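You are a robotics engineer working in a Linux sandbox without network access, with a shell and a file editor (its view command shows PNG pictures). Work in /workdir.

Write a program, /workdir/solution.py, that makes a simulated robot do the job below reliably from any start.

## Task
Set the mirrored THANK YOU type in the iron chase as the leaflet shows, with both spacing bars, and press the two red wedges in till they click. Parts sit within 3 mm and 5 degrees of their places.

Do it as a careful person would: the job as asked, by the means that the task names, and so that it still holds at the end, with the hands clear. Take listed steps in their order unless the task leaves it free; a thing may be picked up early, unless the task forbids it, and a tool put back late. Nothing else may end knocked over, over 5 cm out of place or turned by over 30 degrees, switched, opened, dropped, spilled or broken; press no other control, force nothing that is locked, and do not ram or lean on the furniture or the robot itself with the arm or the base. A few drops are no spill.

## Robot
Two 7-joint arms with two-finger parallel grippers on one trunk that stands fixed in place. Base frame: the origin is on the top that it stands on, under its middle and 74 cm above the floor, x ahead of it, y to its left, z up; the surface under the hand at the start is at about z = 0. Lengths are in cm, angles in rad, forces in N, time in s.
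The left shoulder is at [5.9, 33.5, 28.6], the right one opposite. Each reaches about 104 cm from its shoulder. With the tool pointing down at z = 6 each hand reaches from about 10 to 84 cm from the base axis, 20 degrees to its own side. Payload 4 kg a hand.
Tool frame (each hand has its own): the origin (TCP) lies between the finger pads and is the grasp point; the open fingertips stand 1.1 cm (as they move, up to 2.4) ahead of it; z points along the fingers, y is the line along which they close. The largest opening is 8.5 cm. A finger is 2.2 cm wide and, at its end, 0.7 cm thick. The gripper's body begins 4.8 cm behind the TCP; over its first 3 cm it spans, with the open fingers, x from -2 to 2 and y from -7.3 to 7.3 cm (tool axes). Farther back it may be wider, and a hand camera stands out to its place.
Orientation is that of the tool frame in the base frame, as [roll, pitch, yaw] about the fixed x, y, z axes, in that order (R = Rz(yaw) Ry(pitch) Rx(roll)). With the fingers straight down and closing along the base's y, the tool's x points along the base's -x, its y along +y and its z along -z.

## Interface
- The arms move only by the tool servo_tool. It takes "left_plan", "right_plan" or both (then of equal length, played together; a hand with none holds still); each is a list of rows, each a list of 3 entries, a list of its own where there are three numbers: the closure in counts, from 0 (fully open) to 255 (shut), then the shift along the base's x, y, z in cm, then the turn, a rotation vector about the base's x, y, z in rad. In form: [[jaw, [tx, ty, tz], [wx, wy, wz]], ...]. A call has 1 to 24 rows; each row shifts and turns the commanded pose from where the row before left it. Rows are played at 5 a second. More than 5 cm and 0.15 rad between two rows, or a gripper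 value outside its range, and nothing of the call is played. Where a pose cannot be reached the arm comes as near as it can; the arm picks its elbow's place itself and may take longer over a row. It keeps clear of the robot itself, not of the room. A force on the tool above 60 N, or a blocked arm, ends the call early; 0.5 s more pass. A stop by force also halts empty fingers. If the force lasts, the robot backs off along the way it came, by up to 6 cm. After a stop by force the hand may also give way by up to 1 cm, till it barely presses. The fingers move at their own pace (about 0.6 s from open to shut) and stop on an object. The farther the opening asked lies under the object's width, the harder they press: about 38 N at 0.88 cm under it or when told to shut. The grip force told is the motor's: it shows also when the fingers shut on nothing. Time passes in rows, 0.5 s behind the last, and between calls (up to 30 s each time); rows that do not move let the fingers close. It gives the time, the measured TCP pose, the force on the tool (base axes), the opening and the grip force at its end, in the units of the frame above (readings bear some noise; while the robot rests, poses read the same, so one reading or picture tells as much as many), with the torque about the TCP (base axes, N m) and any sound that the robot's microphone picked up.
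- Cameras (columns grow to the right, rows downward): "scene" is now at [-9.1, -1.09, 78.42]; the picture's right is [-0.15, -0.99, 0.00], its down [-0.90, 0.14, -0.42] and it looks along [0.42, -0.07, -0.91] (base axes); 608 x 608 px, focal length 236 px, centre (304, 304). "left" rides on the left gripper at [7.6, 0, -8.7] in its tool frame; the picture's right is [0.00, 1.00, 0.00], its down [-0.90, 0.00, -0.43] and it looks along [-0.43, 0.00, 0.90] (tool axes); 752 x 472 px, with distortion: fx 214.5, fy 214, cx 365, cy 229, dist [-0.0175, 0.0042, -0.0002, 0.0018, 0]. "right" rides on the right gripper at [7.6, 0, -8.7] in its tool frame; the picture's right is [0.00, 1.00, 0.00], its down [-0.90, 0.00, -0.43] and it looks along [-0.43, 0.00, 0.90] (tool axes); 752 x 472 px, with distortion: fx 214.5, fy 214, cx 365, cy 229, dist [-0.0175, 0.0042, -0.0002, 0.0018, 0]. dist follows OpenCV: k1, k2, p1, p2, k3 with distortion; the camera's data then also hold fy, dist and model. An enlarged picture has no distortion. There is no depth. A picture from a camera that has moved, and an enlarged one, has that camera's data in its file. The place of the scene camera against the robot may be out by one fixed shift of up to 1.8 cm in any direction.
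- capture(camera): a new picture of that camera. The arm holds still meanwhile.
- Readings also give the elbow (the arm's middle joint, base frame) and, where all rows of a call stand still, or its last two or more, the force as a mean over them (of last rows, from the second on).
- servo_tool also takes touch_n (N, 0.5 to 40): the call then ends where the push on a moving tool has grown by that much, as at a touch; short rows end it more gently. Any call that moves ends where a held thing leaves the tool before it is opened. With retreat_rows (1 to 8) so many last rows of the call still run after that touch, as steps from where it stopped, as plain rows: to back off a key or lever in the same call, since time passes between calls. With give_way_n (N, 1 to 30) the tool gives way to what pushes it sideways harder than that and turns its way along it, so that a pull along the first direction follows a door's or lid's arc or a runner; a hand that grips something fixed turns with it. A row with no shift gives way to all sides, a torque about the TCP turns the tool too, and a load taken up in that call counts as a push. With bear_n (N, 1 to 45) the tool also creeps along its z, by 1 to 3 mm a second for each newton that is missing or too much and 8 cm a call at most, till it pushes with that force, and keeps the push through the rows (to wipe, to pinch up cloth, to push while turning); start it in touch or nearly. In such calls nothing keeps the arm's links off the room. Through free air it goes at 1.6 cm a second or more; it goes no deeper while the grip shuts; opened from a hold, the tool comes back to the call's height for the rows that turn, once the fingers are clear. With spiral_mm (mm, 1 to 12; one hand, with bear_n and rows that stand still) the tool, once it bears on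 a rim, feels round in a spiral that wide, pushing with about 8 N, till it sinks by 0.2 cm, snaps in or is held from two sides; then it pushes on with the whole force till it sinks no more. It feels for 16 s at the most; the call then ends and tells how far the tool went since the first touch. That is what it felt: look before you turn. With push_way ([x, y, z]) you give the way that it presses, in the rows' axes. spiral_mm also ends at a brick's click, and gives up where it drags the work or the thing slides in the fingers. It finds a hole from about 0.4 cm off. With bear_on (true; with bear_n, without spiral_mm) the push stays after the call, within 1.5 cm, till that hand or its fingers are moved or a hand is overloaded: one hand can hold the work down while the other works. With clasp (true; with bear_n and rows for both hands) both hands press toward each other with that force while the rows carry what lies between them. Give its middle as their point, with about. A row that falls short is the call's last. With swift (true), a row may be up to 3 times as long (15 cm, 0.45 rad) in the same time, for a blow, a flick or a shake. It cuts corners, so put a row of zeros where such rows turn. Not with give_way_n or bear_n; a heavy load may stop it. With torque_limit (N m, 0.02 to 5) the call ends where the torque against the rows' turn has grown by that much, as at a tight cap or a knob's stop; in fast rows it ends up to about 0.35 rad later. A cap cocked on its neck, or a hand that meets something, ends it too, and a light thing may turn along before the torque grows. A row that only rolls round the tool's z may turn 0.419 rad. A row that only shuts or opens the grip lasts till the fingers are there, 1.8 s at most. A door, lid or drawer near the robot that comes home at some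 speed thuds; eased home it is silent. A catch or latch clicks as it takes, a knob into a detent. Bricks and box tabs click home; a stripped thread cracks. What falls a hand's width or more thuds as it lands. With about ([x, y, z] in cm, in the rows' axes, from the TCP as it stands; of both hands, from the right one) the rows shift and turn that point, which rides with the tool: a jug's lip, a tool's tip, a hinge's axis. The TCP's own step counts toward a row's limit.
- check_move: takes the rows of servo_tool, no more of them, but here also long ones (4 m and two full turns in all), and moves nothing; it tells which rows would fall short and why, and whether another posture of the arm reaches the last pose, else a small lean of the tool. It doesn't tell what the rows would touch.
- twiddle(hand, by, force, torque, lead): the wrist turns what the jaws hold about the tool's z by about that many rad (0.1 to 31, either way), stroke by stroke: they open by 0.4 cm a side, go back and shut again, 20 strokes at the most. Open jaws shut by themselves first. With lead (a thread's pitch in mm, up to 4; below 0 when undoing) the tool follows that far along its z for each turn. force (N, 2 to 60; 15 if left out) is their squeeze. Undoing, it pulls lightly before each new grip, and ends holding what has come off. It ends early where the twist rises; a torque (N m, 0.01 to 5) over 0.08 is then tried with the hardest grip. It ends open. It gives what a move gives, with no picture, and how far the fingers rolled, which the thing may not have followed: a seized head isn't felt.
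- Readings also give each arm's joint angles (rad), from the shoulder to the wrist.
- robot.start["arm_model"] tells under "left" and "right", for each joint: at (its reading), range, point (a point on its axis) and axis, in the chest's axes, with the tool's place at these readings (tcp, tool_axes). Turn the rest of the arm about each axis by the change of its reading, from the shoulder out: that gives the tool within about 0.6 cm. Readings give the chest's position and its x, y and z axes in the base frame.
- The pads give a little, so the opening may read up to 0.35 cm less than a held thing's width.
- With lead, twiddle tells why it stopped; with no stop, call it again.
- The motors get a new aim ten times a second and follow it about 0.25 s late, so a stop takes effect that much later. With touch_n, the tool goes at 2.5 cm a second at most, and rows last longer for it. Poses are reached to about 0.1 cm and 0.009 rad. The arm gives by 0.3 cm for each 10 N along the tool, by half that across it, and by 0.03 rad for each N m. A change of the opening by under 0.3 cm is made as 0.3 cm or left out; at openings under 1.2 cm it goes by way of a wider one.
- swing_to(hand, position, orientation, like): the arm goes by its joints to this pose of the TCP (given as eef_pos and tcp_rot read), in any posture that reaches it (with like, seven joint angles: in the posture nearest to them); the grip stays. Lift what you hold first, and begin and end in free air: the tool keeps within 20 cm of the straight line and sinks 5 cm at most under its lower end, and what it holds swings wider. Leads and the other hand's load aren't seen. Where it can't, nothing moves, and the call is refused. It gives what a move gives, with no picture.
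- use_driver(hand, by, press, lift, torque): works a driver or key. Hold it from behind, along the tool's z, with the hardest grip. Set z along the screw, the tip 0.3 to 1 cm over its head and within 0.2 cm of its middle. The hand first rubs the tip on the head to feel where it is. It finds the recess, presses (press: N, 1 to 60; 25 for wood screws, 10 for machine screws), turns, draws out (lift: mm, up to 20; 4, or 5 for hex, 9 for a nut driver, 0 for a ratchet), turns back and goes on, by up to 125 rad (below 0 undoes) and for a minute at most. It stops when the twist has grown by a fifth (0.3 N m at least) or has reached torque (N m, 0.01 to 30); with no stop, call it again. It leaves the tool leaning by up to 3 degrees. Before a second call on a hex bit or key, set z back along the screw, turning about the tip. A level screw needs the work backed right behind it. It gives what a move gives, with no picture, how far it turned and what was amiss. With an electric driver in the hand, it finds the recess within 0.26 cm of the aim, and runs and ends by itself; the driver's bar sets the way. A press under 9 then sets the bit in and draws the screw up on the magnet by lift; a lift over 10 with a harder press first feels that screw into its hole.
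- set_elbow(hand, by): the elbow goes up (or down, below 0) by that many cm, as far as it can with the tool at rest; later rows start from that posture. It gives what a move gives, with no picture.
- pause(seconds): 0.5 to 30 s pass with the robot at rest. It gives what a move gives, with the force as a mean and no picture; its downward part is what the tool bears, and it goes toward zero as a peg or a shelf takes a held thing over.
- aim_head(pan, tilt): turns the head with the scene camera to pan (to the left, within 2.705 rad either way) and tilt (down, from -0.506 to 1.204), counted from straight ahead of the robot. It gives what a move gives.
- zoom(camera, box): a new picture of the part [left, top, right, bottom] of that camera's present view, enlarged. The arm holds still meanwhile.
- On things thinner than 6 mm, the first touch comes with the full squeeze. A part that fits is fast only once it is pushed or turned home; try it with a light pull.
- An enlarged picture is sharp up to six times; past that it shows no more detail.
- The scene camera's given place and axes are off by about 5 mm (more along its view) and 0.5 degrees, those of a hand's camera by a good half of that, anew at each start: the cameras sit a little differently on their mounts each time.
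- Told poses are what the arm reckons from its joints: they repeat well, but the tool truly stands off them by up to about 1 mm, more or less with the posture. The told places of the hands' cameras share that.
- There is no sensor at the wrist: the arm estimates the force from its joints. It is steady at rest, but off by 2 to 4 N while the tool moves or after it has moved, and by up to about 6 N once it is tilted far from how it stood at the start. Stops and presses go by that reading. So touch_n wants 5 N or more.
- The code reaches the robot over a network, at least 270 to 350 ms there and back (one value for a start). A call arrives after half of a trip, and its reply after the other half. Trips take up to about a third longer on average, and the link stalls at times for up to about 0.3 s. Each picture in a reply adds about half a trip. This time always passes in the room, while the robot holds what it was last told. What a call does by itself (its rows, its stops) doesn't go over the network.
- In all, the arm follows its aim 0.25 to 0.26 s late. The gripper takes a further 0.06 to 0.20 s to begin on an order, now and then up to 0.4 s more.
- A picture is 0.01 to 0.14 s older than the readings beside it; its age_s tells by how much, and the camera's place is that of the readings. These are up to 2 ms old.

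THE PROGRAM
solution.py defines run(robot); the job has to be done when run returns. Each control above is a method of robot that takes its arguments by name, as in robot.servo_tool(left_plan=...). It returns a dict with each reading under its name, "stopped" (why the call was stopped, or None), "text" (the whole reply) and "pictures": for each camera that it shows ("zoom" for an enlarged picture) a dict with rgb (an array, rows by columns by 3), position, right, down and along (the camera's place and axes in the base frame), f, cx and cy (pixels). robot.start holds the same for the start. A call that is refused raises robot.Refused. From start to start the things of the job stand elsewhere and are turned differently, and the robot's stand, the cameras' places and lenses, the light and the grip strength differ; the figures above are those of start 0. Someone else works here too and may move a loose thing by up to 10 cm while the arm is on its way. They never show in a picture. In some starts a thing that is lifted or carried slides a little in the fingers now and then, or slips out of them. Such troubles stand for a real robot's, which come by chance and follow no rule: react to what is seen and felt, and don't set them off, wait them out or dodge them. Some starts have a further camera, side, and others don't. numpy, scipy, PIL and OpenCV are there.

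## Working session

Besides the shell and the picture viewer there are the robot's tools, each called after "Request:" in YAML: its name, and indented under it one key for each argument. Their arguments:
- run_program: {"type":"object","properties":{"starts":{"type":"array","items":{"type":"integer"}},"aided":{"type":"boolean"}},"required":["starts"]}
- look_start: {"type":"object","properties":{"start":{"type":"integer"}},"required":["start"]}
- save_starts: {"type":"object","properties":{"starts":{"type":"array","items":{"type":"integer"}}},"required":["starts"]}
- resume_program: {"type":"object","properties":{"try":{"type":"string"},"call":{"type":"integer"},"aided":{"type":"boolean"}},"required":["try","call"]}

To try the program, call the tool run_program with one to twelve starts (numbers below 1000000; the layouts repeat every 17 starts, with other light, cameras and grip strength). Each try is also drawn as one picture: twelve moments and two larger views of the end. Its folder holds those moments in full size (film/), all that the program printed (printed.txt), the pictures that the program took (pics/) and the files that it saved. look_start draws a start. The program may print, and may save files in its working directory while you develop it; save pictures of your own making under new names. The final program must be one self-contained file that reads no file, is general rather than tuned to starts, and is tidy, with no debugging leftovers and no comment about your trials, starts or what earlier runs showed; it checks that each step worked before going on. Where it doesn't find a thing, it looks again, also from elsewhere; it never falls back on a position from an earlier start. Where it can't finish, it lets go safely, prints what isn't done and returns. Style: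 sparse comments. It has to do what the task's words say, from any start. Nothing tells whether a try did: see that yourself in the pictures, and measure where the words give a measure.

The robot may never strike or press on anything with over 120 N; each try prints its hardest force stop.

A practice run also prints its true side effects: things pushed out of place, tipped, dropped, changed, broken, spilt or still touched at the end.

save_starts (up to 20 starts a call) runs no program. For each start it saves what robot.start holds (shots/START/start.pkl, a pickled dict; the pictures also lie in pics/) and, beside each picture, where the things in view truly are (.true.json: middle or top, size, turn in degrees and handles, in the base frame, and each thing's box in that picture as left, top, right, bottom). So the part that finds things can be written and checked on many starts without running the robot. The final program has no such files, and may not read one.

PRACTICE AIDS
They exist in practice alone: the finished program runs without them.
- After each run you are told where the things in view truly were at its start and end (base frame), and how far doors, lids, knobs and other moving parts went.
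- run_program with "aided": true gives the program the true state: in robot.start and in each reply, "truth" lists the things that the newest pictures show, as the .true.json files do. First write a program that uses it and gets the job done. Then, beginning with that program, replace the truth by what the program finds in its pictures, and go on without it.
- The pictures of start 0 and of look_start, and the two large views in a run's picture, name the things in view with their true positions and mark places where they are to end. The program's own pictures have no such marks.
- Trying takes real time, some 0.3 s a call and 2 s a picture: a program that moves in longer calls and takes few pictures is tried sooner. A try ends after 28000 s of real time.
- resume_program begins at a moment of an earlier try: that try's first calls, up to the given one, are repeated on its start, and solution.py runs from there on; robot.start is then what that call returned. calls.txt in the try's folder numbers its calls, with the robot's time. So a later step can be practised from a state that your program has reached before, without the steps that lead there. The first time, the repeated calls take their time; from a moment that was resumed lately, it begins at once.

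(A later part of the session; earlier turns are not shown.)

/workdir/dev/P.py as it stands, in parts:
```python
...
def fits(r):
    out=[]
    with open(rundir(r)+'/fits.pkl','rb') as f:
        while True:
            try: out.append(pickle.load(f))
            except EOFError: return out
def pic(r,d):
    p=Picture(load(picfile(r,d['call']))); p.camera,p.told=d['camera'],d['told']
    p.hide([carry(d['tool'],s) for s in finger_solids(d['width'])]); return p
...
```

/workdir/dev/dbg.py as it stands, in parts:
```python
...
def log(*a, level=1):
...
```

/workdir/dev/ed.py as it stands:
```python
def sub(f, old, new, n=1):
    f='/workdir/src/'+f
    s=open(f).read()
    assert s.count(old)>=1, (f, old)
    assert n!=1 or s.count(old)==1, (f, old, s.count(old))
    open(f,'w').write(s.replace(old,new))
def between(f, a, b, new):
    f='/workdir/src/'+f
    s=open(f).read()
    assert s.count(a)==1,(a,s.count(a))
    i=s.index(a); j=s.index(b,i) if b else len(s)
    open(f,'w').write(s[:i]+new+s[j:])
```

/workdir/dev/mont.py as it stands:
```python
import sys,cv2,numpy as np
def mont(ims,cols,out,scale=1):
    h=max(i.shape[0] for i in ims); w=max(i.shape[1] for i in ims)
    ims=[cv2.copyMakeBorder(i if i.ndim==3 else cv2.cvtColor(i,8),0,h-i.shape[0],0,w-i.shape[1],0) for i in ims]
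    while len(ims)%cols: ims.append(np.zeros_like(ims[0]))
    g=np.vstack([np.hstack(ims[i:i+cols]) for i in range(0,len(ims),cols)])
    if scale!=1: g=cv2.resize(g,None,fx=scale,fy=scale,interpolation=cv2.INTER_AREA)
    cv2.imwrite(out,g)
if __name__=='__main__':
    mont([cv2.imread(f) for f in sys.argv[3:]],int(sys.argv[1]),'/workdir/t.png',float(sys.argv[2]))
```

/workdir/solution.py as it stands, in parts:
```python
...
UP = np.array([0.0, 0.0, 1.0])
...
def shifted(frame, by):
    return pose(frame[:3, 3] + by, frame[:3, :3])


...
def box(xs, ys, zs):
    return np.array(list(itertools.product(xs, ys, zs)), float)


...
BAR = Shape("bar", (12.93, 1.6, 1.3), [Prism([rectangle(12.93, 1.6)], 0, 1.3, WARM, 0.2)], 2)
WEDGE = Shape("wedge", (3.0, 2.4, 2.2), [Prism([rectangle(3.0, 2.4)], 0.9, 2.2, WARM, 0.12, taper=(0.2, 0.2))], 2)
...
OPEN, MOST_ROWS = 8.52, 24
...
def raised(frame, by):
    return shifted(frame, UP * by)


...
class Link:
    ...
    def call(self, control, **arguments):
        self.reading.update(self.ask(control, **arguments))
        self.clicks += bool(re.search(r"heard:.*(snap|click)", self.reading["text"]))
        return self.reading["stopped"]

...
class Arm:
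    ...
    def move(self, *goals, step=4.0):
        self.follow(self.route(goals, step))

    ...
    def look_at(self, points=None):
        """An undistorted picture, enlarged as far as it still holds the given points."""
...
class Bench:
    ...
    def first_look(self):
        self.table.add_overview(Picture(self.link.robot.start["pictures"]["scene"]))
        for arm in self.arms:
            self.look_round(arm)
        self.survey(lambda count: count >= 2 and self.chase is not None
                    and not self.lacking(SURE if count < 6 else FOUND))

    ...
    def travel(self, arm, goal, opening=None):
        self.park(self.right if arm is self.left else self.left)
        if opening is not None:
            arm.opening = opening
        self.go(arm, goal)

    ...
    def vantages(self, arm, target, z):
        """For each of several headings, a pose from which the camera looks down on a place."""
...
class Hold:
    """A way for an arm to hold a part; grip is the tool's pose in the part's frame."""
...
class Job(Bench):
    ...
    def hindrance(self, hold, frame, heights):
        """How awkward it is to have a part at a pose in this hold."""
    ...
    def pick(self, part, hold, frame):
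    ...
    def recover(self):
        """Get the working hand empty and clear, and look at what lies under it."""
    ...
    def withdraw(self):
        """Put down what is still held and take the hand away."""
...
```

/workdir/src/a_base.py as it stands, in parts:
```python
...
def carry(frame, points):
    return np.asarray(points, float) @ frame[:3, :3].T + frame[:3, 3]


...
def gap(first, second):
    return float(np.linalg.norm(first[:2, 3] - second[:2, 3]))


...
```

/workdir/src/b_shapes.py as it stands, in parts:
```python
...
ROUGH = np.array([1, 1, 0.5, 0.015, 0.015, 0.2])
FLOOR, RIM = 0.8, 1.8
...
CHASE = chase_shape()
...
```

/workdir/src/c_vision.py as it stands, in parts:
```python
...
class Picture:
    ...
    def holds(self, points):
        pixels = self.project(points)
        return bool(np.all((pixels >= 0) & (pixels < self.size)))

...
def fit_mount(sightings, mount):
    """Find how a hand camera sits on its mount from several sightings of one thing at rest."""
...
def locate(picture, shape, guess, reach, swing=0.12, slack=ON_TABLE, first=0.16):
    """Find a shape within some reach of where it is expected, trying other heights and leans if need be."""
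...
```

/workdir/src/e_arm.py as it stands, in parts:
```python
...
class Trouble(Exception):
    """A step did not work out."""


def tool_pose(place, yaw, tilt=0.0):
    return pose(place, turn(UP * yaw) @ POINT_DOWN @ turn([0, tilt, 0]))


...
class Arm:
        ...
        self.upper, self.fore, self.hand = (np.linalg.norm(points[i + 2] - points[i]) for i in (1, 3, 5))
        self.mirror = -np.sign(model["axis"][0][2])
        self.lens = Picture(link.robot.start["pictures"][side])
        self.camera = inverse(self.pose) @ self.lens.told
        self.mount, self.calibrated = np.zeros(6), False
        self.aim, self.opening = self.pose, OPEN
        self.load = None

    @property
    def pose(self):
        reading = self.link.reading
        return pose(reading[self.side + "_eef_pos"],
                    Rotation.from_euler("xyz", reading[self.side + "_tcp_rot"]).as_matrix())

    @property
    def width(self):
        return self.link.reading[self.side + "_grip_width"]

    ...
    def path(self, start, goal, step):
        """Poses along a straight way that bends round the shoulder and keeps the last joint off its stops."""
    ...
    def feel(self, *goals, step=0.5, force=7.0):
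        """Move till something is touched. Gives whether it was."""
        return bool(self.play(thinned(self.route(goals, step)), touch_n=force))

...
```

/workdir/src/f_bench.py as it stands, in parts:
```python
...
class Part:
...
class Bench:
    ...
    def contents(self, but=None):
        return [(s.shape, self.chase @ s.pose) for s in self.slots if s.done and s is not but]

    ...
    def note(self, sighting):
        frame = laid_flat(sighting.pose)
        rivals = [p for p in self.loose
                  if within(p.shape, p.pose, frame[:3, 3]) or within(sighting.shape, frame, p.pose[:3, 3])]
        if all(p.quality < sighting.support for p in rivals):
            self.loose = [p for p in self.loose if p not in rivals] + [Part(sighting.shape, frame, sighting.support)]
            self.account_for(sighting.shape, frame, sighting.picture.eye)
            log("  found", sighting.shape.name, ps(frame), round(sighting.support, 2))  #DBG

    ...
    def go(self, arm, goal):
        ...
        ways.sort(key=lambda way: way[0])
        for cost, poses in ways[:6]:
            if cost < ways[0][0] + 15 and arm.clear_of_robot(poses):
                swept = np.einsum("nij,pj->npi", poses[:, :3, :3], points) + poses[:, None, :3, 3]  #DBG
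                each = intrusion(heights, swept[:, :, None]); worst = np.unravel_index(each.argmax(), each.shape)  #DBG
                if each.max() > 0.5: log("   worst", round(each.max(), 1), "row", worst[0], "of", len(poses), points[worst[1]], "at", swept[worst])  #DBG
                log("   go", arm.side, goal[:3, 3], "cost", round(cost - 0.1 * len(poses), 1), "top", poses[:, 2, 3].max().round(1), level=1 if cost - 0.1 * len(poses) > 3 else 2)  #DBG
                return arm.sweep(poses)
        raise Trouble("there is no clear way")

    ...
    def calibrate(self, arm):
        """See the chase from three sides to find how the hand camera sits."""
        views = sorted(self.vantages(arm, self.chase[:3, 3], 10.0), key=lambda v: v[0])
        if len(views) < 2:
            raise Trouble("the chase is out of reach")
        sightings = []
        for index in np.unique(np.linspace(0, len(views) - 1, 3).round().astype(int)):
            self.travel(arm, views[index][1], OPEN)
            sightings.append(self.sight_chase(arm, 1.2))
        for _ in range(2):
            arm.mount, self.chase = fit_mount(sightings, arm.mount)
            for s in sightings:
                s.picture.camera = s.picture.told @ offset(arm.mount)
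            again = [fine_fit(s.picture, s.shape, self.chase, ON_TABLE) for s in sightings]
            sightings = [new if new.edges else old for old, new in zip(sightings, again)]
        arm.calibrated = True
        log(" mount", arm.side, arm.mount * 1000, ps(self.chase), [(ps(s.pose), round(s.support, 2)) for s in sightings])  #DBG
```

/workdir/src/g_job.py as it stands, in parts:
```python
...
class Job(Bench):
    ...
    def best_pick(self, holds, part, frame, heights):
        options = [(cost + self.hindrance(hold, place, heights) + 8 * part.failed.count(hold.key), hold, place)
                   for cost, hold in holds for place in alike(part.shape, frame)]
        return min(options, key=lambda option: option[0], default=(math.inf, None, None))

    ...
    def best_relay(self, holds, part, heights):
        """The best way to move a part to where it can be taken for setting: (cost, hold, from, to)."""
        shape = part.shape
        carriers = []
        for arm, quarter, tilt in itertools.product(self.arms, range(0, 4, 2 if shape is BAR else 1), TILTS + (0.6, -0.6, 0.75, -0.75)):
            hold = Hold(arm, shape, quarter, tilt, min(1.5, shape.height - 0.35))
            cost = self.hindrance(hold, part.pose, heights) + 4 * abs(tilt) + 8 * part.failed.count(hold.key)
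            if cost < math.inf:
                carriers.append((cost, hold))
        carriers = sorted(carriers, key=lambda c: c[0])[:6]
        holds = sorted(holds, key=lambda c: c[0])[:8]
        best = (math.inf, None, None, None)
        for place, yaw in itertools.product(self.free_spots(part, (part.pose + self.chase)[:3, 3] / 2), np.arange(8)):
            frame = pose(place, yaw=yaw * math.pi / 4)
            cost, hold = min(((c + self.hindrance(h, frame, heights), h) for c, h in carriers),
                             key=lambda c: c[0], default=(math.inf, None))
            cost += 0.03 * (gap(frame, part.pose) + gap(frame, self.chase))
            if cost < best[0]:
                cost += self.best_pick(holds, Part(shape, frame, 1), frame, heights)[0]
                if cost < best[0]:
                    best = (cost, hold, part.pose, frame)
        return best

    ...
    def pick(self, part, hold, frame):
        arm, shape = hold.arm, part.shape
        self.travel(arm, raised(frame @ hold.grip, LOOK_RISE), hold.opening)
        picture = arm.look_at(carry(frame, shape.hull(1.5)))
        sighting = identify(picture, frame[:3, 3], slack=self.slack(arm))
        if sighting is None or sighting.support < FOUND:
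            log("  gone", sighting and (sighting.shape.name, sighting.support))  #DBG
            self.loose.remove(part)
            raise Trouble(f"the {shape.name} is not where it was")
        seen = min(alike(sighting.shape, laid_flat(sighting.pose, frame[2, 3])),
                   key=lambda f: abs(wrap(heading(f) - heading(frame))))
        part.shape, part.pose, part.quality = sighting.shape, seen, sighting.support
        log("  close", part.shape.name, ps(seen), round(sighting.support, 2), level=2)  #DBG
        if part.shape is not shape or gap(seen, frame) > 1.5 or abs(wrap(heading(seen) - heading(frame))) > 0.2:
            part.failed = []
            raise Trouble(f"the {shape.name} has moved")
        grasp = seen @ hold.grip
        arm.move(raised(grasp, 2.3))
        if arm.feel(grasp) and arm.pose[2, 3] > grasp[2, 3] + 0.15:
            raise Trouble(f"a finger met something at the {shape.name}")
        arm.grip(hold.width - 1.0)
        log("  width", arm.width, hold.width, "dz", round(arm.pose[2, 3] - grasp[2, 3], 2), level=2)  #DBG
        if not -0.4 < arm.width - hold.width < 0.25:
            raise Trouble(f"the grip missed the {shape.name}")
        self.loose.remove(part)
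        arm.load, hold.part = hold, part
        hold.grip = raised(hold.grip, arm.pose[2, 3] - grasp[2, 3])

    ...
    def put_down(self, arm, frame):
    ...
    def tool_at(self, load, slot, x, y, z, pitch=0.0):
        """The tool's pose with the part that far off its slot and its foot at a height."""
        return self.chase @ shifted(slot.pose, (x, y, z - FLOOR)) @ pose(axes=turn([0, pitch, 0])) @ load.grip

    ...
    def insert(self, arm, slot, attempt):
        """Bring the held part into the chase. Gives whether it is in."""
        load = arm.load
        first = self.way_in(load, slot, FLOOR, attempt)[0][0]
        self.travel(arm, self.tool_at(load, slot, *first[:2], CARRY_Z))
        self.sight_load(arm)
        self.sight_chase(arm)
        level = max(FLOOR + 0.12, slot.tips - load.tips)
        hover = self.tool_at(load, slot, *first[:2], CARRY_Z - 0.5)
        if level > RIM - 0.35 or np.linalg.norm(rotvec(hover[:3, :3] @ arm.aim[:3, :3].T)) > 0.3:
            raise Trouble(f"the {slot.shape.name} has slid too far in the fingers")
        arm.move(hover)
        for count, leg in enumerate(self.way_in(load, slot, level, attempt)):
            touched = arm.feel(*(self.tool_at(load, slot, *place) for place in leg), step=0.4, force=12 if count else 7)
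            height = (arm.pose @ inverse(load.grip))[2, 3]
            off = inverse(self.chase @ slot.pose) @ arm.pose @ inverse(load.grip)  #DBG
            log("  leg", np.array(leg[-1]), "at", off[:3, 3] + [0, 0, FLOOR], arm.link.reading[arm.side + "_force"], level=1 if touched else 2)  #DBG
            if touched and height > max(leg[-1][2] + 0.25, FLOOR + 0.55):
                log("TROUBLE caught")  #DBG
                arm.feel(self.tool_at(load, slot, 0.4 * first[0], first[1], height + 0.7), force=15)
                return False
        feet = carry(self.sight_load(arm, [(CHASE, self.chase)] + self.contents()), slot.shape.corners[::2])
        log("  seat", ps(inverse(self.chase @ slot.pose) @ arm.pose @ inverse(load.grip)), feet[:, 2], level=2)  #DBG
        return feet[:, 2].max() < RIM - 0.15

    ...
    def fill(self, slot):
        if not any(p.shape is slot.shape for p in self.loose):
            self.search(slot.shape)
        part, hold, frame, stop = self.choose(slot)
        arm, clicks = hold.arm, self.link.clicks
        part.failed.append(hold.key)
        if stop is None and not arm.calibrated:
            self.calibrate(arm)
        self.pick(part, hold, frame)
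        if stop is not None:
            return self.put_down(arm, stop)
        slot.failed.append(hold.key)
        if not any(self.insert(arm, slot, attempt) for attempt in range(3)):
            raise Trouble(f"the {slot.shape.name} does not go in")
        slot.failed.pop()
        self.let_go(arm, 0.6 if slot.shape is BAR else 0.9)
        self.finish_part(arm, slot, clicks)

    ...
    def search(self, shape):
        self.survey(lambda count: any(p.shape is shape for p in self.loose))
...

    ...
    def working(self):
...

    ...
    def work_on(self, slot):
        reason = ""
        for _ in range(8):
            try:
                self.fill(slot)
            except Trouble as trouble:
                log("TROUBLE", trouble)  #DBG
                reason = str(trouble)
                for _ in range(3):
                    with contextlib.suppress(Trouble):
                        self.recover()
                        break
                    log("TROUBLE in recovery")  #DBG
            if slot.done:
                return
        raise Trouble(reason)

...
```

View /workdir/t.png

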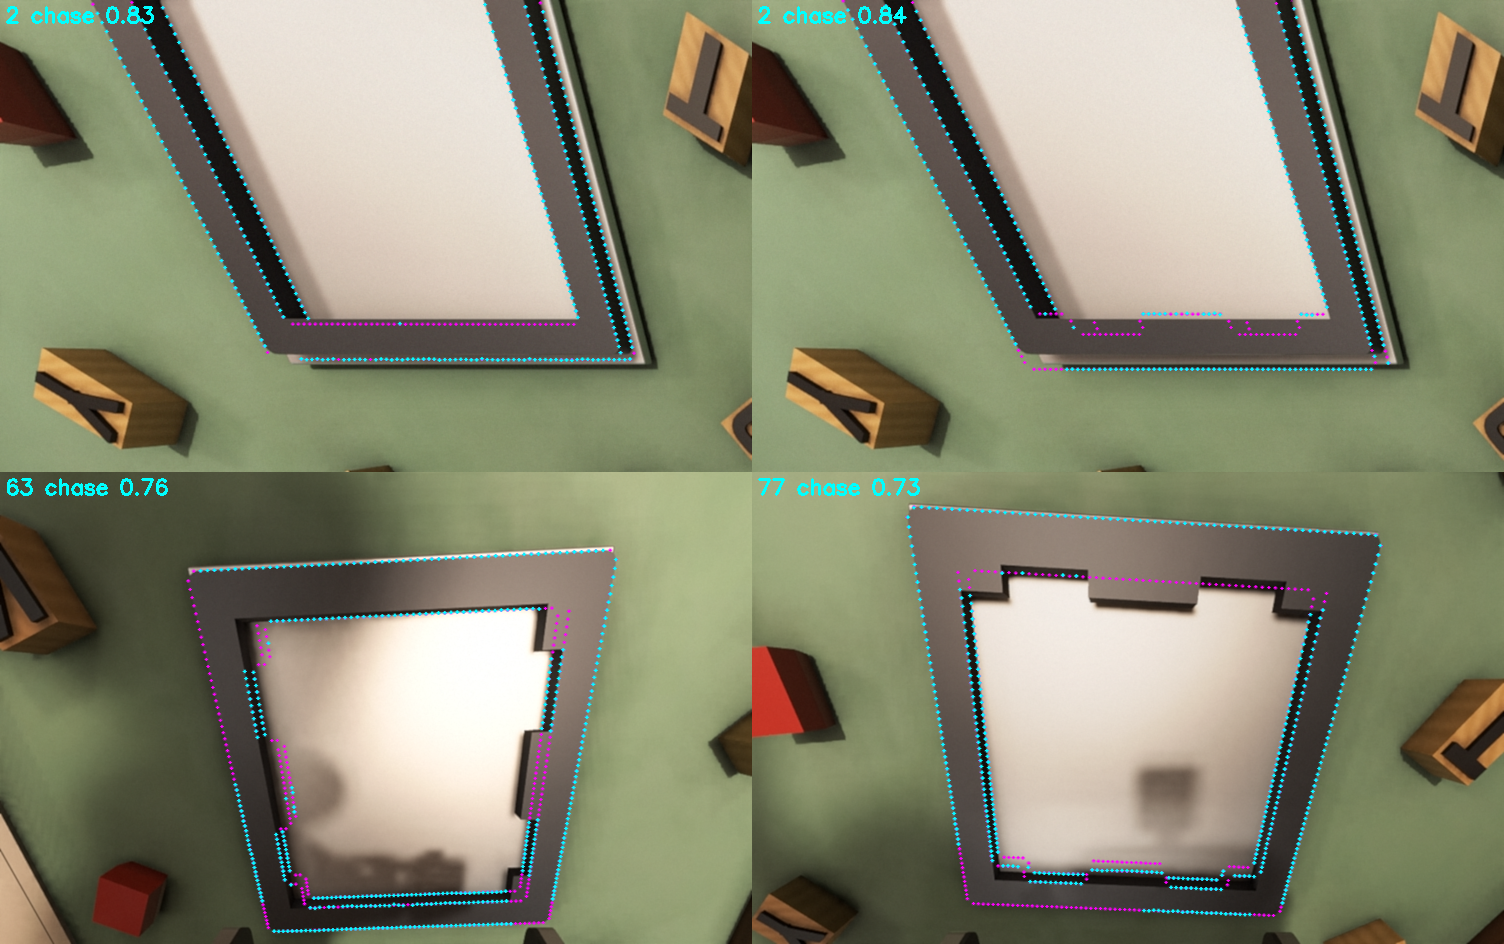

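```bash
cd /workdir/dev; python3 - <<'E'
from P import *
for r in sorted(glob.glob('/workdir/runs/01[5-8]_*')):
    if not os.path.exists(r+'/fits.pkl'): continue
    G={}
    for d in fits(r):
        if d['name']=='chase' and d['args'][:2]==(0.8,0.03): G.setdefault(d['call'],[]).append(d)
    for c,ds in G.items():
        p=pic(r,ds[0]); b=max(ds,key=lambda d:d['support'])
        print(r[-12:],c,np.round(sorted([d['support'] for d in ds],reverse=True),2),p.holds(carry(b['pose'],CHASE.corners)),len(b['among']))
E
cd ..; grep -h "mount" runs/018_*/log.txt | cut -c1-260
```

```text
s/015_start5 58 [0.98 0.87 0.63 0.61] True 0
s/015_start8 2 [0.96 0.86 0.68 0.53] True 0
/017_start10 2 [0.84 0.76 0.58 0.52] True 0
/017_start11 37 [0.9  0.82 0.59 0.57] True 0
s/017_start5 58 [0.98 0.87 0.7  0.69] True 0
s/017_start7 2 [0.99 0.86 0.61 0.51] True 0
/018_start34 4 [0.9  0.73 0.72 0.61] True 0
/018_start35 17 [0.97 0.83 0.56 0.52] True 0
/018_start36 2 [0.88 0.84 0.58 0.47] True 0
/018_start37 2 [0.9  0.8  0.68 0.68] True 0
/018_start38 2 [0.84 0.83 0.53 0.37] False 0
/018_start38 143 [0.85 0.77 0.55 0.54] True 0
/018_start40 2 [0.82 0.72 0.57 0.53] True 0
/018_start43 2 [0.96 0.85 0.65 0.63] True 0
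/018_start46 2 [0.92 0.82 0.62 0.61] True 0
/018_start47 2 [0.89 0.65 0.55 0.51] False 0
/018_start48 16 [0.99 0.87 0.66 0.61] True 0
/018_start48 263 [0.83 0.65 0.5  0.46] True 5
/018_start49 2 [0.73 0.61 0.47 0.41] False 0
/018_start49 590 [0.85 0.71 0.62 0.61] True 12
/018_start50 39 [0.98 0.83 0.7  0.68] True 0
  74 126.6   mount right [-101.93  -24.87  -60.71    2.1     0.36    0.34] [33.88 -4.01 0.00 yaw -179.8 tilt 0.0] [('[33.88 -4.03 -0.00 yaw -179.8 tilt 0.0]', 0.83), ('[33.86 -4.00 0.00 yaw -179.9 tilt 0.0]', 0.82), ('[33.89 -4.01 0.00 yaw -179.8 tilt 0.0]', 0
 147 247.6   mount left [374.13 -52.07  65.13   3.22   1.91  -0.04] [33.89 -4.05 0.00 yaw -180.0 tilt 0.0] [('[33.88 -4.06 0.00 yaw 180.0 tilt 0.0]', 0.77), ('[33.88 -4.01 0.00 yaw 179.9 tilt 0.0]', 0.79), ('[33.92 -4.05 0.00 yaw -180.0 tilt 0.0]', 0.74)]
  81 125.4   mount left [ 242.07 -307.96   16.92    6.36    1.91    0.06] [31.52 -2.76 0.00 yaw -92.2 tilt 0.0] [('[31.51 -2.76 0.00 yaw -92.2 tilt 0.0]', 0.9), ('[31.52 -2.75 0.00 yaw -92.2 tilt 0.0]', 0.96), ('[31.52 -2.77 0.00 yaw -92.2 tilt 0.0]', 0.92)]
  64 101.8   mount left [-163.32  -46.19   52.59   -0.04    4.67    2.42] [33.12 53.21 0.00 yaw -92.4 tilt 0.0] [('[33.12 53.21 0.00 yaw -92.4 tilt 0.0]', 0.95), ('[33.11 53.21 0.00 yaw -92.5 tilt 0.0]', 0.91), ('[33.12 53.22 -0.00 yaw -92.4 tilt 0.0]', 0.89)]
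  60 100.9   mount left [143.54 211.3  273.43   6.27  -0.48  -0.29] [31.04 56.36 0.00 yaw -89.7 tilt 0.0] [('[31.04 56.34 0.00 yaw -89.7 tilt 0.0]', 0.95), ('[31.03 56.37 0.00 yaw -89.7 tilt 0.0]', 0.95), ('[31.06 56.37 0.00 yaw -89.6 tilt 0.0]', 0.82)]
  77 118.1   mount right [  71.38 -323.17  714.13   -2.88   -1.24   -1.47] [33.24 -4.58 0.00 yaw 89.9 tilt 0.0] [('[33.22 -4.59 0.00 yaw 89.8 tilt 0.0]', 0.76), ('[33.22 -4.56 0.00 yaw 89.8 tilt 0.0]', 0.81), ('[33.26 -4.57 0.00 yaw 89.9 tilt 0.0]', 0.73)]
 192 296.0   mount left [ 266.61 -241.28  120.7    -0.78    2.56    0.93] [33.18 -5.03 0.00 yaw -87.4 tilt 0.0] [('[33.17 -5.02 0.00 yaw -87.4 tilt 0.0]', 0.83), ('[33.19 -5.03 0.00 yaw -87.4 tilt 0.0]', 0.88), ('[33.18 -5.04 0.00 yaw -87.4 tilt 0.0]', 0.83)]
  68 111.5   mount left [432.97 -81.87 -99.37   3.11   1.33   4.39] [30.85 25.98 0.00 yaw -77.9 tilt 0.0] [('[30.85 26.00 0.00 yaw -77.9 tilt 0.0]', 0.86), ('[30.88 25.96 0.00 yaw -77.8 tilt 0.0]', 0.94), ('[30.80 25.95 0.00 yaw -77.9 tilt 0.0]', 0.67)]
 335 540.9   mount right [138.77 -70.33 -76.15   5.04  -0.07  -0.52] [30.79 25.99 -0.00 yaw -77.6 tilt 0.0] [('[30.77 25.99 0.00 yaw -77.6 tilt 0.0]', 0.89), ('[30.79 26.00 -0.00 yaw -77.5 tilt 0.0]', 0.91), ('[30.79 25.99 0.00 yaw -77.6 tilt 0.0]', 0.81)]
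  60  95.0   mount left [  6.04 188.41 763.25  -4.54   4.25   0.94] [33.57 47.10 0.00 yaw -95.4 tilt 0.0] [('[33.59 47.08 0.00 yaw -95.4 tilt 0.0]', 0.84), ('[33.54 47.09 0.00 yaw -95.4 tilt 0.0]', 0.76), ('[33.57 47.17 0.00 yaw -95.4 tilt 0.0]', 0.69)]
  76 116.3   mount right [ -50.27 -122.21   56.61    1.06    1.44    1.35] [33.97 -3.14 0.00 yaw -95.2 tilt 0.0] [('[33.98 -3.16 0.00 yaw -95.2 tilt 0.0]', 0.95), ('[33.95 -3.16 0.00 yaw -95.2 tilt 0.0]', 0.85), ('[33.97 -3.12 -0.00 yaw -95.1 tilt 0.0]', 0.91)
 175 263.5   mount left [187.94 -68.   862.17  -3.88   2.53   0.57] [34.00 -3.17 0.00 yaw -95.3 tilt 0.0] [('[33.96 -3.16 0.00 yaw -95.3 tilt 0.0]', 0.91), ('[34.02 -3.17 0.00 yaw -95.2 tilt 0.0]', 0.94), ('[34.00 -3.19 0.00 yaw -95.3 tilt 0.0]', 0.91)]
  85 129.5   mount left [-141.54 -344.43  778.37    7.92   -1.14   -0.14] [33.45 3.21 0.00 yaw -97.2 tilt 0.0] [('[33.45 3.22 0.00 yaw -97.2 tilt 0.0]', 0.84), ('[33.45 3.21 0.00 yaw -97.2 tilt 0.0]', 0.9), ('[33.44 3.21 0.00 yaw -97.2 tilt 0.0]', 0.83)]
 331 511.8   mount right [-131.98  141.35 -262.44    0.09    0.33    0.24] [33.34 3.18 -0.00 yaw -97.4 tilt 0.0] [('[33.35 3.19 -0.00 yaw -97.4 tilt 0.0]', 0.91), ('[33.35 3.17 -0.00 yaw -97.3 tilt 0.0]', 0.86), ('[33.33 3.18 -0.00 yaw -97.4 tilt 0.0]', 0.82)]
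  78 129.8   mount left [-237.54   -5.23   81.19    1.29   -5.06    7.85] [28.19 45.53 0.00 yaw -90.6 tilt 0.0] [('[28.21 45.54 0.00 yaw -90.6 tilt 0.0]', 0.79), ('[28.19 45.51 0.00 yaw -90.6 tilt 0.0]', 0.85), ('[28.18 45.53 0.00 yaw -90.6 tilt 0.0]', 0.72)]
  90 145.1   mount left [ 72.15  22.95 286.02   1.29  -0.67  -0.79] [29.64 -1.55 0.00 yaw -96.6 tilt 0.0] [('[29.64 -1.56 0.00 yaw -96.7 tilt 0.0]', 0.87), ('[29.63 -1.55 0.00 yaw -96.6 tilt 0.0]', 0.85), ('[29.64 -1.55 0.00 yaw -96.7 tilt 0.0]', 0.87)]
 398 636.2   mount right [ 128.65 -203.9    22.12    3.35    0.81    0.19] [29.69 -1.48 0.00 yaw -96.9 tilt 0.0] [('[29.70 -1.48 0.00 yaw -97.0 tilt 0.0]', 0.97), ('[29.68 -1.50 0.00 yaw -96.9 tilt 0.0]', 0.97), ('[29.67 -1.47 0.00 yaw -96.8 tilt 0.0]', 0.85)]
  71 118.4   mount right [ -18.17   66.01 -364.48    1.42    0.39    0.33] [19.14 -6.67 -0.00 yaw -9.5 tilt 0.0] [('[19.13 -6.68 -0.00 yaw -9.5 tilt 0.0]', 0.98), ('[19.13 -6.66 -0.00 yaw -9.6 tilt 0.0]', 0.99), ('[19.15 -6.67 -0.00 yaw -9.5 tilt 0.0]', 0.98)]
 317 495.9   mount left [205.1  122.62  55.4    0.44   2.76   0.99] [19.12 -6.60 0.00 yaw -9.4 tilt 0.0] [('[19.12 -6.59 0.00 yaw -9.4 tilt 0.0]', 0.95), ('[19.13 -6.60 -0.00 yaw -9.4 tilt 0.0]', 1.0), ('[19.12 -6.60 0.00 yaw -9.3 tilt 0.0]', 0.98)]
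```

```bash
cd /workdir; awk '{n=substr($0,1,4)+0} n>=91 && n<=135' runs/018_start40/log.txt | grep -v -E " id \[|miss|elbow" | cut -c1-200; echo; awk '{n=substr($0,1,4)+0} (n>=228 && n<=266) || (n>=405 && n<=430) || (n>=505 && n<=520)' runs/018_start48/log.txt | grep -v -E " id \[|miss|elbow" | cut -c1-200
```

```text
  91 149.0    SET K [0.01 0.01 0.01 yaw 0.2 tilt 0.1] 0.97
  91 149.0  PLAN N ('left', 1, -0.15) cost 4.2 [46.05 28.01 0.00 yaw -7.4 tilt 0.0] via [43.00 34.00 0.00 yaw 135.0 tilt 0.0]
  92 149.0~    go left [46.02 27.82  7.77] cost 0.0 top 11.2
  99 162.6~   close N [45.87 28.64 0.00 yaw -7.6 tilt 0.0] 0.84
 102 168.7~   width 1.69 2.69 dz -0.01
 105 172.1~    go left [41.87 28.91 16.  ] cost 0.0 top 16.0
 109 177.8    found N [45.35 23.46 0.00 yaw -8.0 tilt 0.0] 0.93
 111 177.8  PLAN N ('left', 1, 0.0) cost 3.8 [45.87 28.64 0.00 yaw -7.6 tilt 0.0] via [43.00 34.00 0.00 yaw 45.0 tilt 0.0]
 112 177.8     worst 1.0 row 16 of 17 [-2.   -7.46 -5.  ] at [53.54 29.64 12.63]
 112 177.8~    go left [45.87 28.64  7.63] cost 1.0 top 16.0
 116 190.0    gone None
 116 190.0  TROUBLE the N is not where it was
 119 193.3~    go left [41.91 29.07 16.  ] cost 0.0 top 16.0
 124 200.8  PLAN N ('left', 0, 0.15) cost 2.8 [45.35 23.46 0.00 yaw 172.0 tilt 0.0] 
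 125 200.8~    go left [44.92 23.52  8.11] cost 0.0 top 16.0
 127 205.7~   close N [45.34 23.51 0.00 yaw 171.9 tilt 0.0] 0.98
 130 211.5~   width 3.38 3.4 dz 0.01
 131 211.5     worst 0.6 row 0 of 23 [ 9.5 -3.  -7.5] at [53.53 25.39 13.02]
 131 211.5~    go left [34.67 28.06  7.62] cost 0.6 top 7.6

 231 362.2~   close bar [19.29 67.28 0.00 yaw -151.5 tilt 0.0] 0.96
 234 367.7~   width 1.61 1.6 dz 0.03
 235 367.7~    go left [29.08 45.89  7.16] cost 0.0 top 7.2
 239 374.5~   in hand [-0.01 -0.    0.  ] 0.82 free [-0.01 -0.    0.02] [ 0.   -0.01 -0.01] 0.9
 240 374.5    chase [28.18 45.57 0.00 yaw -90.6 tilt 0.0] 0.45
 240 374.5  TROUBLE the chase is not where it was
 241 374.5~    go left [35.   26.01  7.16] cost 0.0 top 7.2
 248 388.9~   in hand [-0.01 -0.01  0.  ] 0.9 free [-0.01 -0.01  0.05] [ 0. -0. -0.] 0.97
 252 395.6~    go left [32.13 44.65 18.  ] cost 0.0 top 18.0
 263 415.6~     chase? [28.23 45.55] 0.5342655777931213
 263 415.6    chase again ('[28.21 45.52 0.04 yaw -90.6 tilt 0.1]', 0.8285865187644958)
 263 415.6  PLAN bar ('left', 0, 0.15) cost 0.9 [46.74 71.44 0.00 yaw 144.9 tilt 0.0] 
 264 415.6~    go left [46.58 71.56  7.77] cost 0.0 top 18.0
 408 654.6    SET Y [0.01 0.02 0.00 yaw -0.1 tilt 0.0] 0.85
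 408 654.6  PLAN star ('left', 0, -0.15) cost 0.9 [31.75 62.96 0.00 yaw -171.9 tilt 0.0] 
 409 654.6~    go left [31.68 62.95  8.41] cost 0.0 top 11.2
 412 660.5~   close star [31.98 62.63 0.00 yaw -172.5 tilt 0.0] 0.98
 415 666.2~   width 2.42 3.4 dz 0.02
 418 669.5~    go left [29.28 59.62 16.  ] cost 0.0 top 16.0
 421 672.7    found star [38.67 68.46 0.00 yaw -170.7 tilt 0.0] 0.84
 421 672.7  PLAN star ('left', 0, -0.15) cost 1.1 [38.67 68.46 0.00 yaw -170.7 tilt 0.0] 
 422 672.7~    go left [38.6  68.45  8.41] cost 0.0 top 16.0
 424 677.8~   close star [38.56 68.51 0.00 yaw -170.8 tilt 0.0] 0.99
 427 683.5~   width 3.39 3.4 dz -0.03
 428 683.5~    go left [27.32 39.31  7.88] cost 0.0 top 7.9
 506 807.5~    go left [23.42 49.03  9.2 ] cost 0.0 top 11.4
 510 815.7    HEARD heard: snap
 510 815.7     stop: stopped in row 15 (left hand): the force on the tool changed by as much as was asked; the commanded pose now l [-0.6, -1.3, 2.1]
 510 815.7    pressed -0.01 [-0.6, -1.3, 2.1]
 513 819.1    SET wedge [0.01 -0.06 0.02 yaw 0.2 tilt 0.1] 1.0
 513 819.1  PLAN wedge ('right', 0, 0.3) cost 5.4 [16.60 40.33 0.00 yaw -46.4 tilt 0.0] 
 513 819.1  TROUBLE the chase is out of reach
 516 821.9~    go left [27.43 49.03 16.  ] cost 0.0 top 16.0
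```

```bash
cd /workdir; for r in runs/*; do [ -f $r/log.txt ] || continue; grep -q -E "left the tool|slipped" $r/log.txt || continue; echo "== $r"; grep -E "width|left the tool|slipped out|PLAN|  go " $r/log.txt | grep -B3 -E "stop:.*left the tool|slipped out" | grep -v "^--" | cut -c1-130; done; grep -h "in hand" runs/018*/log.txt | awk '{print}' | python3 -c "
import sys,re
for l in sys.stdin:
    m=re.search(r'free \[([^]]*)\] \[([^]]*)\] ([0-9.]+)',l); a=[float(x) for x in m.group(1).split()]; b=[float(x) for x in m.group(2).split()]
    if (abs(a[2])>.3 or abs(b[1])>.08 or abs(b[0])>.08) and float(m.group(3))>.8: print(l[:140].rstrip())
"
```

```text
== runs/012_start4
 222 357.1~    go left [ 15.54 -11.33   8.27] cost 0.0 top 11.1
 227 366.2~   width 3.4 3.4 dz -0.06
 228 366.2~    go left [32.55  0.35  7.71] cost 0.0 top 7.7
 229 368.4     stop: stopped in row 6 (left hand): the held thing left the tool; the commanded pose is now the measured one [-0.6,
== runs/015_start8
 290 448.5~    go left [31.23 69.1   8.27] cost 0.0 top 11.1
 296 462.4~   width 3.4 3.4 dz 0.02
 297 462.4~    go left [28.59 42.88  7.79] cost 0.0 top 7.8
 298 465.7     stop: stopped in row 10 (left hand): the held thing left the tool; the commanded pose is now the measured one [-0.7
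 330 511.1~    go left [20.55 19.04  8.49] cost 0.0 top 11.3
 336 522.7~   width 3.4 3.4 dz 0.07
 337 522.7~    go left [28.43 40.72  8.06] cost 0.0 top 8.1
 338 525.7     stop: stopped in row 9 (left hand): the held thing left the tool; the commanded pose is now the measured one [-1.2,
== runs/017_start10
 123 193.7~    go right [ 3.75 16.03  7.97] cost 0.0 top 10.1
 129 206.3~   width 3.4 3.4 dz 0.06
 130 206.3~    go right [38.66  2.47  7.53] cost 0.0 top 7.5
 131 209.4     stop: stopped in row 10 (right hand): the held thing left the tool; the commanded pose is now the measured one [-0.
 324 513.1~    go left [23.2  -3.26  8.27] cost 0.0 top 11.1
 331 526.0~   width 3.4 3.4 dz -0.0
 332 526.0~    go left [40.13 -2.98  7.77] cost 0.0 top 7.8
 333 528.6     stop: stopped in row 7 (left hand): the held thing left the tool; the commanded pose is now the measured one [0.1, 
== runs/017_start7
 322 509.5~    go left [35.   30.    8.27] cost 0.0 top 42.0
 329 522.5~   width 3.4 3.4 dz 0.04
 330 522.5~    go left [32.29 47.95  7.81] cost 0.0 top 7.8
 331 524.4     stop: stopped in row 5 (left hand): the held thing left the tool; the commanded pose is now the measured one [-0.9,
== runs/018_start43
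 412 611.8~    go left [15.66 35.74  7.77] cost 0.0 top 42.0
 418 624.5~   width 2.99 3.0 dz 0.05
 419 624.5~    go left [21.5  53.5   7.32] cost 0.0 top 7.3
 422 631.2     stop: stopped in row 7 (left hand): the held thing left the tool; the commanded pose is now the measured one [-1.2,
 374 562.0    in hand [-0. -0. -0.] 0.55 free [ 0.5  -0.01 -0.51] [-0.   -0.08  0.  ] 0.9
 240 388.5    in hand [ 0.01 -0.02 -0.  ] 0.58 free [ 0.04 -0.01 -0.33] [ 0.  0. -0.] 0.94
 617 966.2    in hand [-0.  0.  0.] 0.49 free [ 0.98  0.   -0.82] [-0.   -0.11  0.  ] 0.87
 6731054.0    in hand [-0.03  0.    0.  ] 0.5 free [ 0.5  -0.    0.45] [-0.   -0.05 -0.  ] 0.81
 6871069.6    in hand [ 0.21 -0.   -0.  ] 0.46 free [ 0.42 -0.    0.34] [-0.    0.03 -0.  ] 0.83
 6941078.0    in hand [-0.03 -0.    0.  ] 0.37 free [-0.61 -0.   -0.45] [0.   0.07 0.  ] 0.87
 230 356.7    in hand [-0. -0. -0.] 0.77 free [-0.68  0.04 -0.47] [-0.    0.09  0.  ] 0.83
```

```bash
cd /workdir; for r in runs/012_start4 runs/015_start8 runs/017_start10 runs/017_start7 runs/018_start43; do echo "== $r $(grep -m1 mount $r/log.txt | grep -o '\] \[[^]]*\]' | head -1)"; grep -E "width|left the tool|found|PLAN|  close| go " $r/log.txt | grep -B3 -A4 -E "stop:.*left the tool" | grep -v -E "^--|width|TROUBLE" | cut -c1-110; done
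```

```text
== runs/012_start4 ] [33.21 -4.50 0.00 yaw -90.0 tilt 0.0]
 224 360.7~   close heart [15.20 -11.52 0.00 yaw 70.3 tilt 0.0] 0.85
 228 366.2~    go left [32.55  0.35  7.71] cost 0.0 top 7.7
 229 368.4     stop: stopped in row 6 (left hand): the held thing left the tool; the commanded pose is now the
 232 370.7~    go left [16.33 -6.11 20.  ] cost 0.0 top 20.0
 235 373.2    found heart [16.18 -10.86 0.00 yaw 83.8 tilt 0.0] 0.72
 235 373.2  PLAN heart ('left', 0, 0.0) cost 5.2 [16.18 -10.86 0.00 yaw 83.8 tilt 0.0] 
== runs/015_start8 ] [29.06 38.59 0.00 yaw -95.2 tilt 0.0]
 293 456.6~   close heart [31.70 69.20 0.00 yaw 97.7 tilt 0.0] 0.87
 297 462.4~    go left [28.59 42.88  7.79] cost 0.0 top 7.8
 298 465.7     stop: stopped in row 10 (left hand): the held thing left the tool; the commanded pose is now th
 301 468.4~    go left [28.52 60.66 16.  ] cost 0.0 top 16.0
 304 470.9    found heart [31.10 64.77 0.00 yaw 67.4 tilt 0.0] 0.75
 304 470.9  PLAN heart ('left', 0, 0.0) cost 3.9 [31.10 64.77 0.00 yaw 67.4 tilt 0.0] 
 333 516.9~   close U [20.19 19.62 0.00 yaw 129.7 tilt 0.0] 0.99
 337 522.7~    go left [28.43 40.72  8.06] cost 0.0 top 8.1
 338 525.7     stop: stopped in row 9 (left hand): the held thing left the tool; the commanded pose is now the
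 342 528.1    found U [23.27 22.16 0.00 yaw 136.5 tilt 0.0] 0.92
 342 528.1  PLAN U ('left', 0, -0.15) cost 0.9 [23.27 22.16 0.00 yaw 136.5 tilt 0.0] 
 343 528.1~    go left [23.4  22.03  8.41] cost 0.0 top 11.4
== runs/017_start10 ] [39.52 -2.05 0.00 yaw -11.8 tilt 0.0]
 126 200.2~   close N [4.29 15.69 0.00 yaw 110.5 tilt 0.0] 0.97
 130 206.3~    go right [38.66  2.47  7.53] cost 0.0 top 7.5
 131 209.4     stop: stopped in row 10 (right hand): the held thing left the tool; the commanded pose is now t
 134 211.8~    go right [12.8  8.2 16. ] cost 0.0 top 16.0
 137 214.2    found N [10.05 13.41 0.00 yaw -89.2 tilt 0.0] 0.92
 138 214.2  PLAN N ('right', 0, 0.15) cost 1.4 [10.05 13.41 0.00 yaw 90.8 tilt 0.0] 
 328 520.2~   close O [23.33 -3.70 0.00 yaw -123.3 tilt 0.0] 0.96
 332 526.0~    go left [40.13 -2.98  7.77] cost 0.0 top 7.8
 333 528.6     stop: stopped in row 7 (left hand): the held thing left the tool; the commanded pose is now the
 336 531.0~    go left [26.28 -0.08 16.  ] cost 0.0 top 16.0
 340 535.9    found O [26.55 -3.74 0.00 yaw 79.2 tilt 0.0] 0.95
 340 535.9  PLAN O ('right', 0, 0.0) cost 1.4 [26.55 -3.74 0.00 yaw 79.2 tilt 0.0] 
== runs/017_start7 ] [33.61 51.32 0.00 yaw -98.7 tilt 0.0]
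 326 516.8~   close Y [34.92 29.99 0.00 yaw -179.8 tilt 0.0] 1.0
 330 522.5~    go left [32.29 47.95  7.81] cost 0.0 top 7.8
 331 524.4     stop: stopped in row 5 (left hand): the held thing left the tool; the commanded pose is now the
 334 526.7~    go left [34.89 30.   16.  ] cost 0.0 top 16.0
 337 529.1    found Y [34.87 30.18 0.00 yaw -176.6 tilt 0.0] 0.99
 339 529.1  PLAN Y ('left', 0, -0.15) cost 0.9 [34.87 30.18 0.00 yaw -176.6 tilt 0.0] 
== runs/018_start43 ] [33.57 47.10 0.00 yaw -95.4 tilt 0.0]
 415 618.1~   close wedge [15.44 36.65 0.00 yaw 82.6 tilt 0.0] 1.0
 419 624.5~    go left [21.5  53.5   7.32] cost 0.0 top 7.3
 422 631.2     stop: stopped in row 7 (left hand): the held thing left the tool; the commanded pose is now the
 425 634.3~    go left [24.73 51.21 16.  ] cost 0.0 top 16.0
 434 648.0    found wedge [21.45 54.52 0.00 yaw 45.1 tilt 0.0] 0.93
 434 648.0  PLAN wedge ('left', 1, 0.0) cost 0.0 [21.45 54.52 0.00 yaw 45.1 tilt 0.0] 
 435 648.0~    go left [21.45 54.52  8.26] cost 0.0 top 16.0
```

```bash
cd /workdir/dev && python3 - <<'E'
from ed import *
# heading check
sub('f_bench.py','''        for _ in range(2):
            arm.mount, self.chase = fit_mount(sightings, arm.mount)''','''        if not self.contents():
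            # From afar the empty chase looks much the same turned round.
            others = [[locate(s.picture, CHASE, s.pose @ pose(yaw=k * math.pi / 2), 0.8, 0.03, ROUGH, 0.3)
                       for s in sightings] for k in (1, 2, 3)]
            log(" headings", [round(sum(s.support for s in group), 2) for group in [sightings] + others])  #DBG
            sightings = max([sightings] + others, key=lambda group: sum(s.support for s in group))
        for _ in range(2):
            arm.mount, self.chase = fit_mount(sightings, arm.mount)''')
sub('g_job.py','''            self.calibrate(arm)
        self.pick''','''            self.calibrate(arm)
            part.failed.pop()
            return
        self.pick''')
sub('g_job.py','''            return self.put_down(arm, stop)
''','''            self.put_down(arm, stop)
            return
''')
# caught
sub('g_job.py','''            touched = arm.feel(*(self.tool_at(load, slot, *place) for place in leg), step=0.4, force=12 if count else 7)
''','''            arm.feel(*(self.tool_at(load, slot, *place) for place in leg), step=0.4, force=12 if count else 7)
''')
sub('g_job.py',''', level=1 if touched else 2)  #DBG''',''', level=1 if arm.link.reading["stopped"] else 2)  #DBG''')
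sub('g_job.py','if touched and height > max(leg[-1][2] + 0.25, FLOOR + 0.55):','if height > max(leg[-1][2] + 0.25, FLOOR + 0.45):')
# blocked ways
sub('e_arm.py','''    """A step did not work out."""
''','''    """A step did not work out."""


class Blocked(Trouble):
    """A move was not begun."""
''')
sub('f_bench.py','raise Trouble("there is no clear way")','raise Blocked("there is no clear way")')
sub('g_job.py','''        for _ in range(8):
            try:
                self.fill(slot)
            except Trouble as trouble:
                log("TROUBLE", trouble)  #DBG
                reason = str(trouble)
                for _ in range(3):''','''        for _ in range(16):
            try:
                self.fill(slot)
            except Trouble as trouble:
                log("TROUBLE", trouble)  #DBG
                reason = str(trouble)
                for _ in range(0 if isinstance(trouble, Blocked) and not self.working.load else 3):''')
sub('g_job.py','''8 * part.failed.count(hold.key), hold, place)''','''hold.distrust(part.failed), hold, place)''')
sub('g_job.py','''4 * abs(tilt) + 8 * part.failed.count(hold.key)''','''4 * abs(tilt) + hold.distrust(part.failed)''')
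sub('g_job.py','''    @property
    def opening(self):''','''    def distrust(self, failed):
        return 7 * failed.count(self.key) + sum(key[0] == self.arm.side for key in failed)

    @property
    def opening(self):''')
# missed grip
sub('g_job.py','''            raise Trouble(f"the grip missed the {shape.name}")''','''            part.quality = 0.0
            raise Trouble(f"the grip missed the {shape.name}")''')
sub('f_bench.py','''            self.loose = [p for p in self.loose if p not in rivals] + [Part(sighting.shape, frame, sighting.support)]
''','''            part = Part(sighting.shape, frame, sighting.support)
            part.failed = [key for p in rivals if gap(p.pose, frame) < 1 for key in p.failed]
            self.loose = [p for p in self.loose if p not in rivals] + [part]
''')
E
grep -n "def finish_part" -A42 ../src/g_job.py
```

```text
312:    def finish_part(self, arm, slot, clicks):
313-        """Push a released part home where it needs that, and check it."""
314-        for force in (32, 40, 40):
315-            if slot.shape in (BAR, WEDGE):
316-                tool = self.pusher(arm, slot)
317-                self.travel(arm, tool)
318-                if slot.shape is BAR:
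319-                    self.push_bar(arm, slot, tool)
320-                else:
321-                    self.press_wedge(arm, slot, tool, force)
322-            arm.grip(max(arm.opening, 5.0))
323-            sighting = self.inspect(arm, slot)
324-            slot.done = self.sits_home(slot, sighting) and (slot.shape is not WEDGE or self.link.clicks > clicks)
325-            if slot.done or slot.shape not in (BAR, WEDGE) or sighting.support < 0.6:
326-                break
327-        if not slot.done:
328-            if sighting.support >= FOUND:
329-                self.loose.append(Part(slot.shape, sighting.pose, sighting.support))
330-            raise Trouble(f"the {slot.shape.name} is not in its place")
331-
332-    def fill(self, slot):
333-        if not any(p.shape is slot.shape for p in self.loose):
334-            self.search(slot.shape)
335-        part, hold, frame, stop = self.choose(slot)
336-        arm, clicks = hold.arm, self.link.clicks
337-        part.failed.append(hold.key)
338-        if stop is None and not arm.calibrated:
339-            self.calibrate(arm)
340-            part.failed.pop()
341-            return
342-        self.pick(part, hold, frame)
343-        if stop is not None:
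344-            self.put_down(arm, stop)
345-            return
346-        slot.failed.append(hold.key)
347-        if not any(self.insert(arm, slot, attempt) for attempt in range(3)):
348-            raise Trouble(f"the {slot.shape.name} does not go in")
349-        slot.failed.pop()
350-        self.let_go(arm, 0.6 if slot.shape is BAR else 0.9)
351-        self.finish_part(arm, slot, clicks)
352-
353-    # ---- when a step fails
354-
```

```bash
cd /workdir && cat > dev/drop.py <<'E'

def run(robot):
    job = Job(robot)
    rng = np.random.default_rng(int(abs(robot.start["left_eef_pos"][0]) * 100))
    job.first_look()
    arm = job.left
    job.calibrate(arm)
    out = []
    used = []
    for n in range(9):
        try:
            options = []
            for part in job.loose:
                if part in used: continue
                heights = job.heights(part)
                for q in (range(0, 4, 2) if part.shape is not WEDGE else range(4)):
                    hold = Hold(arm, part.shape, q, 0.0, 0.8 if part.shape in (BAR, WEDGE) else 1.0)
                    options.append((job.hindrance(hold, part.pose, heights) + rng.uniform(0, 1) + 0.02 * gap(part.pose, job.chase), part, hold))
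            cost, part, hold = min(options, key=lambda o: o[0])
            if cost > 3: break
            job.pick(part, hold, part.pose)
            here = part.pose[:3, 3]
            if n % 3 == 2:
                other = min((p for p in job.loose if p not in used and 18 < p.pose[0, 3] < 44), key=lambda p: gap(p.pose, part.pose))
                used.append(other)
                target = other.pose[:3, 3]
                way = (target - here) / np.linalg.norm(target - here)
                target = target - way * rng.uniform(0.5, 2.5) + np.cross(UP, way) * rng.uniform(-1.5, 1.5)
            else:
                cands = [carry(job.chase, p) for p in [(8.2 * s, t, 0) for s in (-1, 1) for t in (-5, 0, 5)] + [(t, 7.9 * s, 0) for s in (-1, 1) for t in (-5, 0, 5)]]
                cands = [c for c in cands if all(np.linalg.norm(c - o["target"]) > 6 for o in out)]
                target = min(cands, key=lambda c: np.linalg.norm(c - here))
                way = (target - here) / np.linalg.norm(target - here)
                target = target + way * rng.uniform(-1.2, 1.5)
            speed = rng.uniform(1.0, 3.5)
            start = pose(target - way * speed * 3.6, part.pose[:3, :3])
            job.travel(arm, raised(start, 3.6) @ hold.grip)
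            poses = [shifted(arm.aim, way * speed * k) for k in range(1, 6)]
            rows, track = arm.rows(poses)
            for r in rows[1:]: r[0] = max(0, r[0] - 70)
            job.link.call("servo_tool", left_plan=rows)
            arm.load, arm.aim, arm.opening = None, arm.pose, OPEN
            arm.move(raised(arm.aim, 4))
            entry = dict(name=part.shape.name, target=target, way=way, speed=speed, views=[], chase=job.chase, loose=[(p.shape.name, p.pose) for p in job.loose], mount=arm.mount)
            vs = job.vantages(arm, target, 16.0)[:1] + job.vantages(arm, target, 9.0)[:1] + job.vantages(arm, target, 9.0)[3:4]
            for k, (_, view) in enumerate(vs):
                job.travel(arm, view, OPEN)
                truth = job.link.reading.get("truth")
                p = arm.look_at(target + box((-10, 10), (-10, 10), (0,)) if k == 0 else target + box((-6, 6), (-6, 6), (0,)))
                entry["views"].append(dict(p.tag, camera=p.camera, told=p.told))
            out.append(entry)
            pickle.dump(out, open("drops.pkl", "wb"))
        except (Trouble, ValueError) as t:
            log("TROUBLE", t)
            with contextlib.suppress(Trouble): job.recover()
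    job.withdraw()
E
cat src/*.py dev/dbg.py dev/drop.py > solution.py
```

```text
(no output)
```

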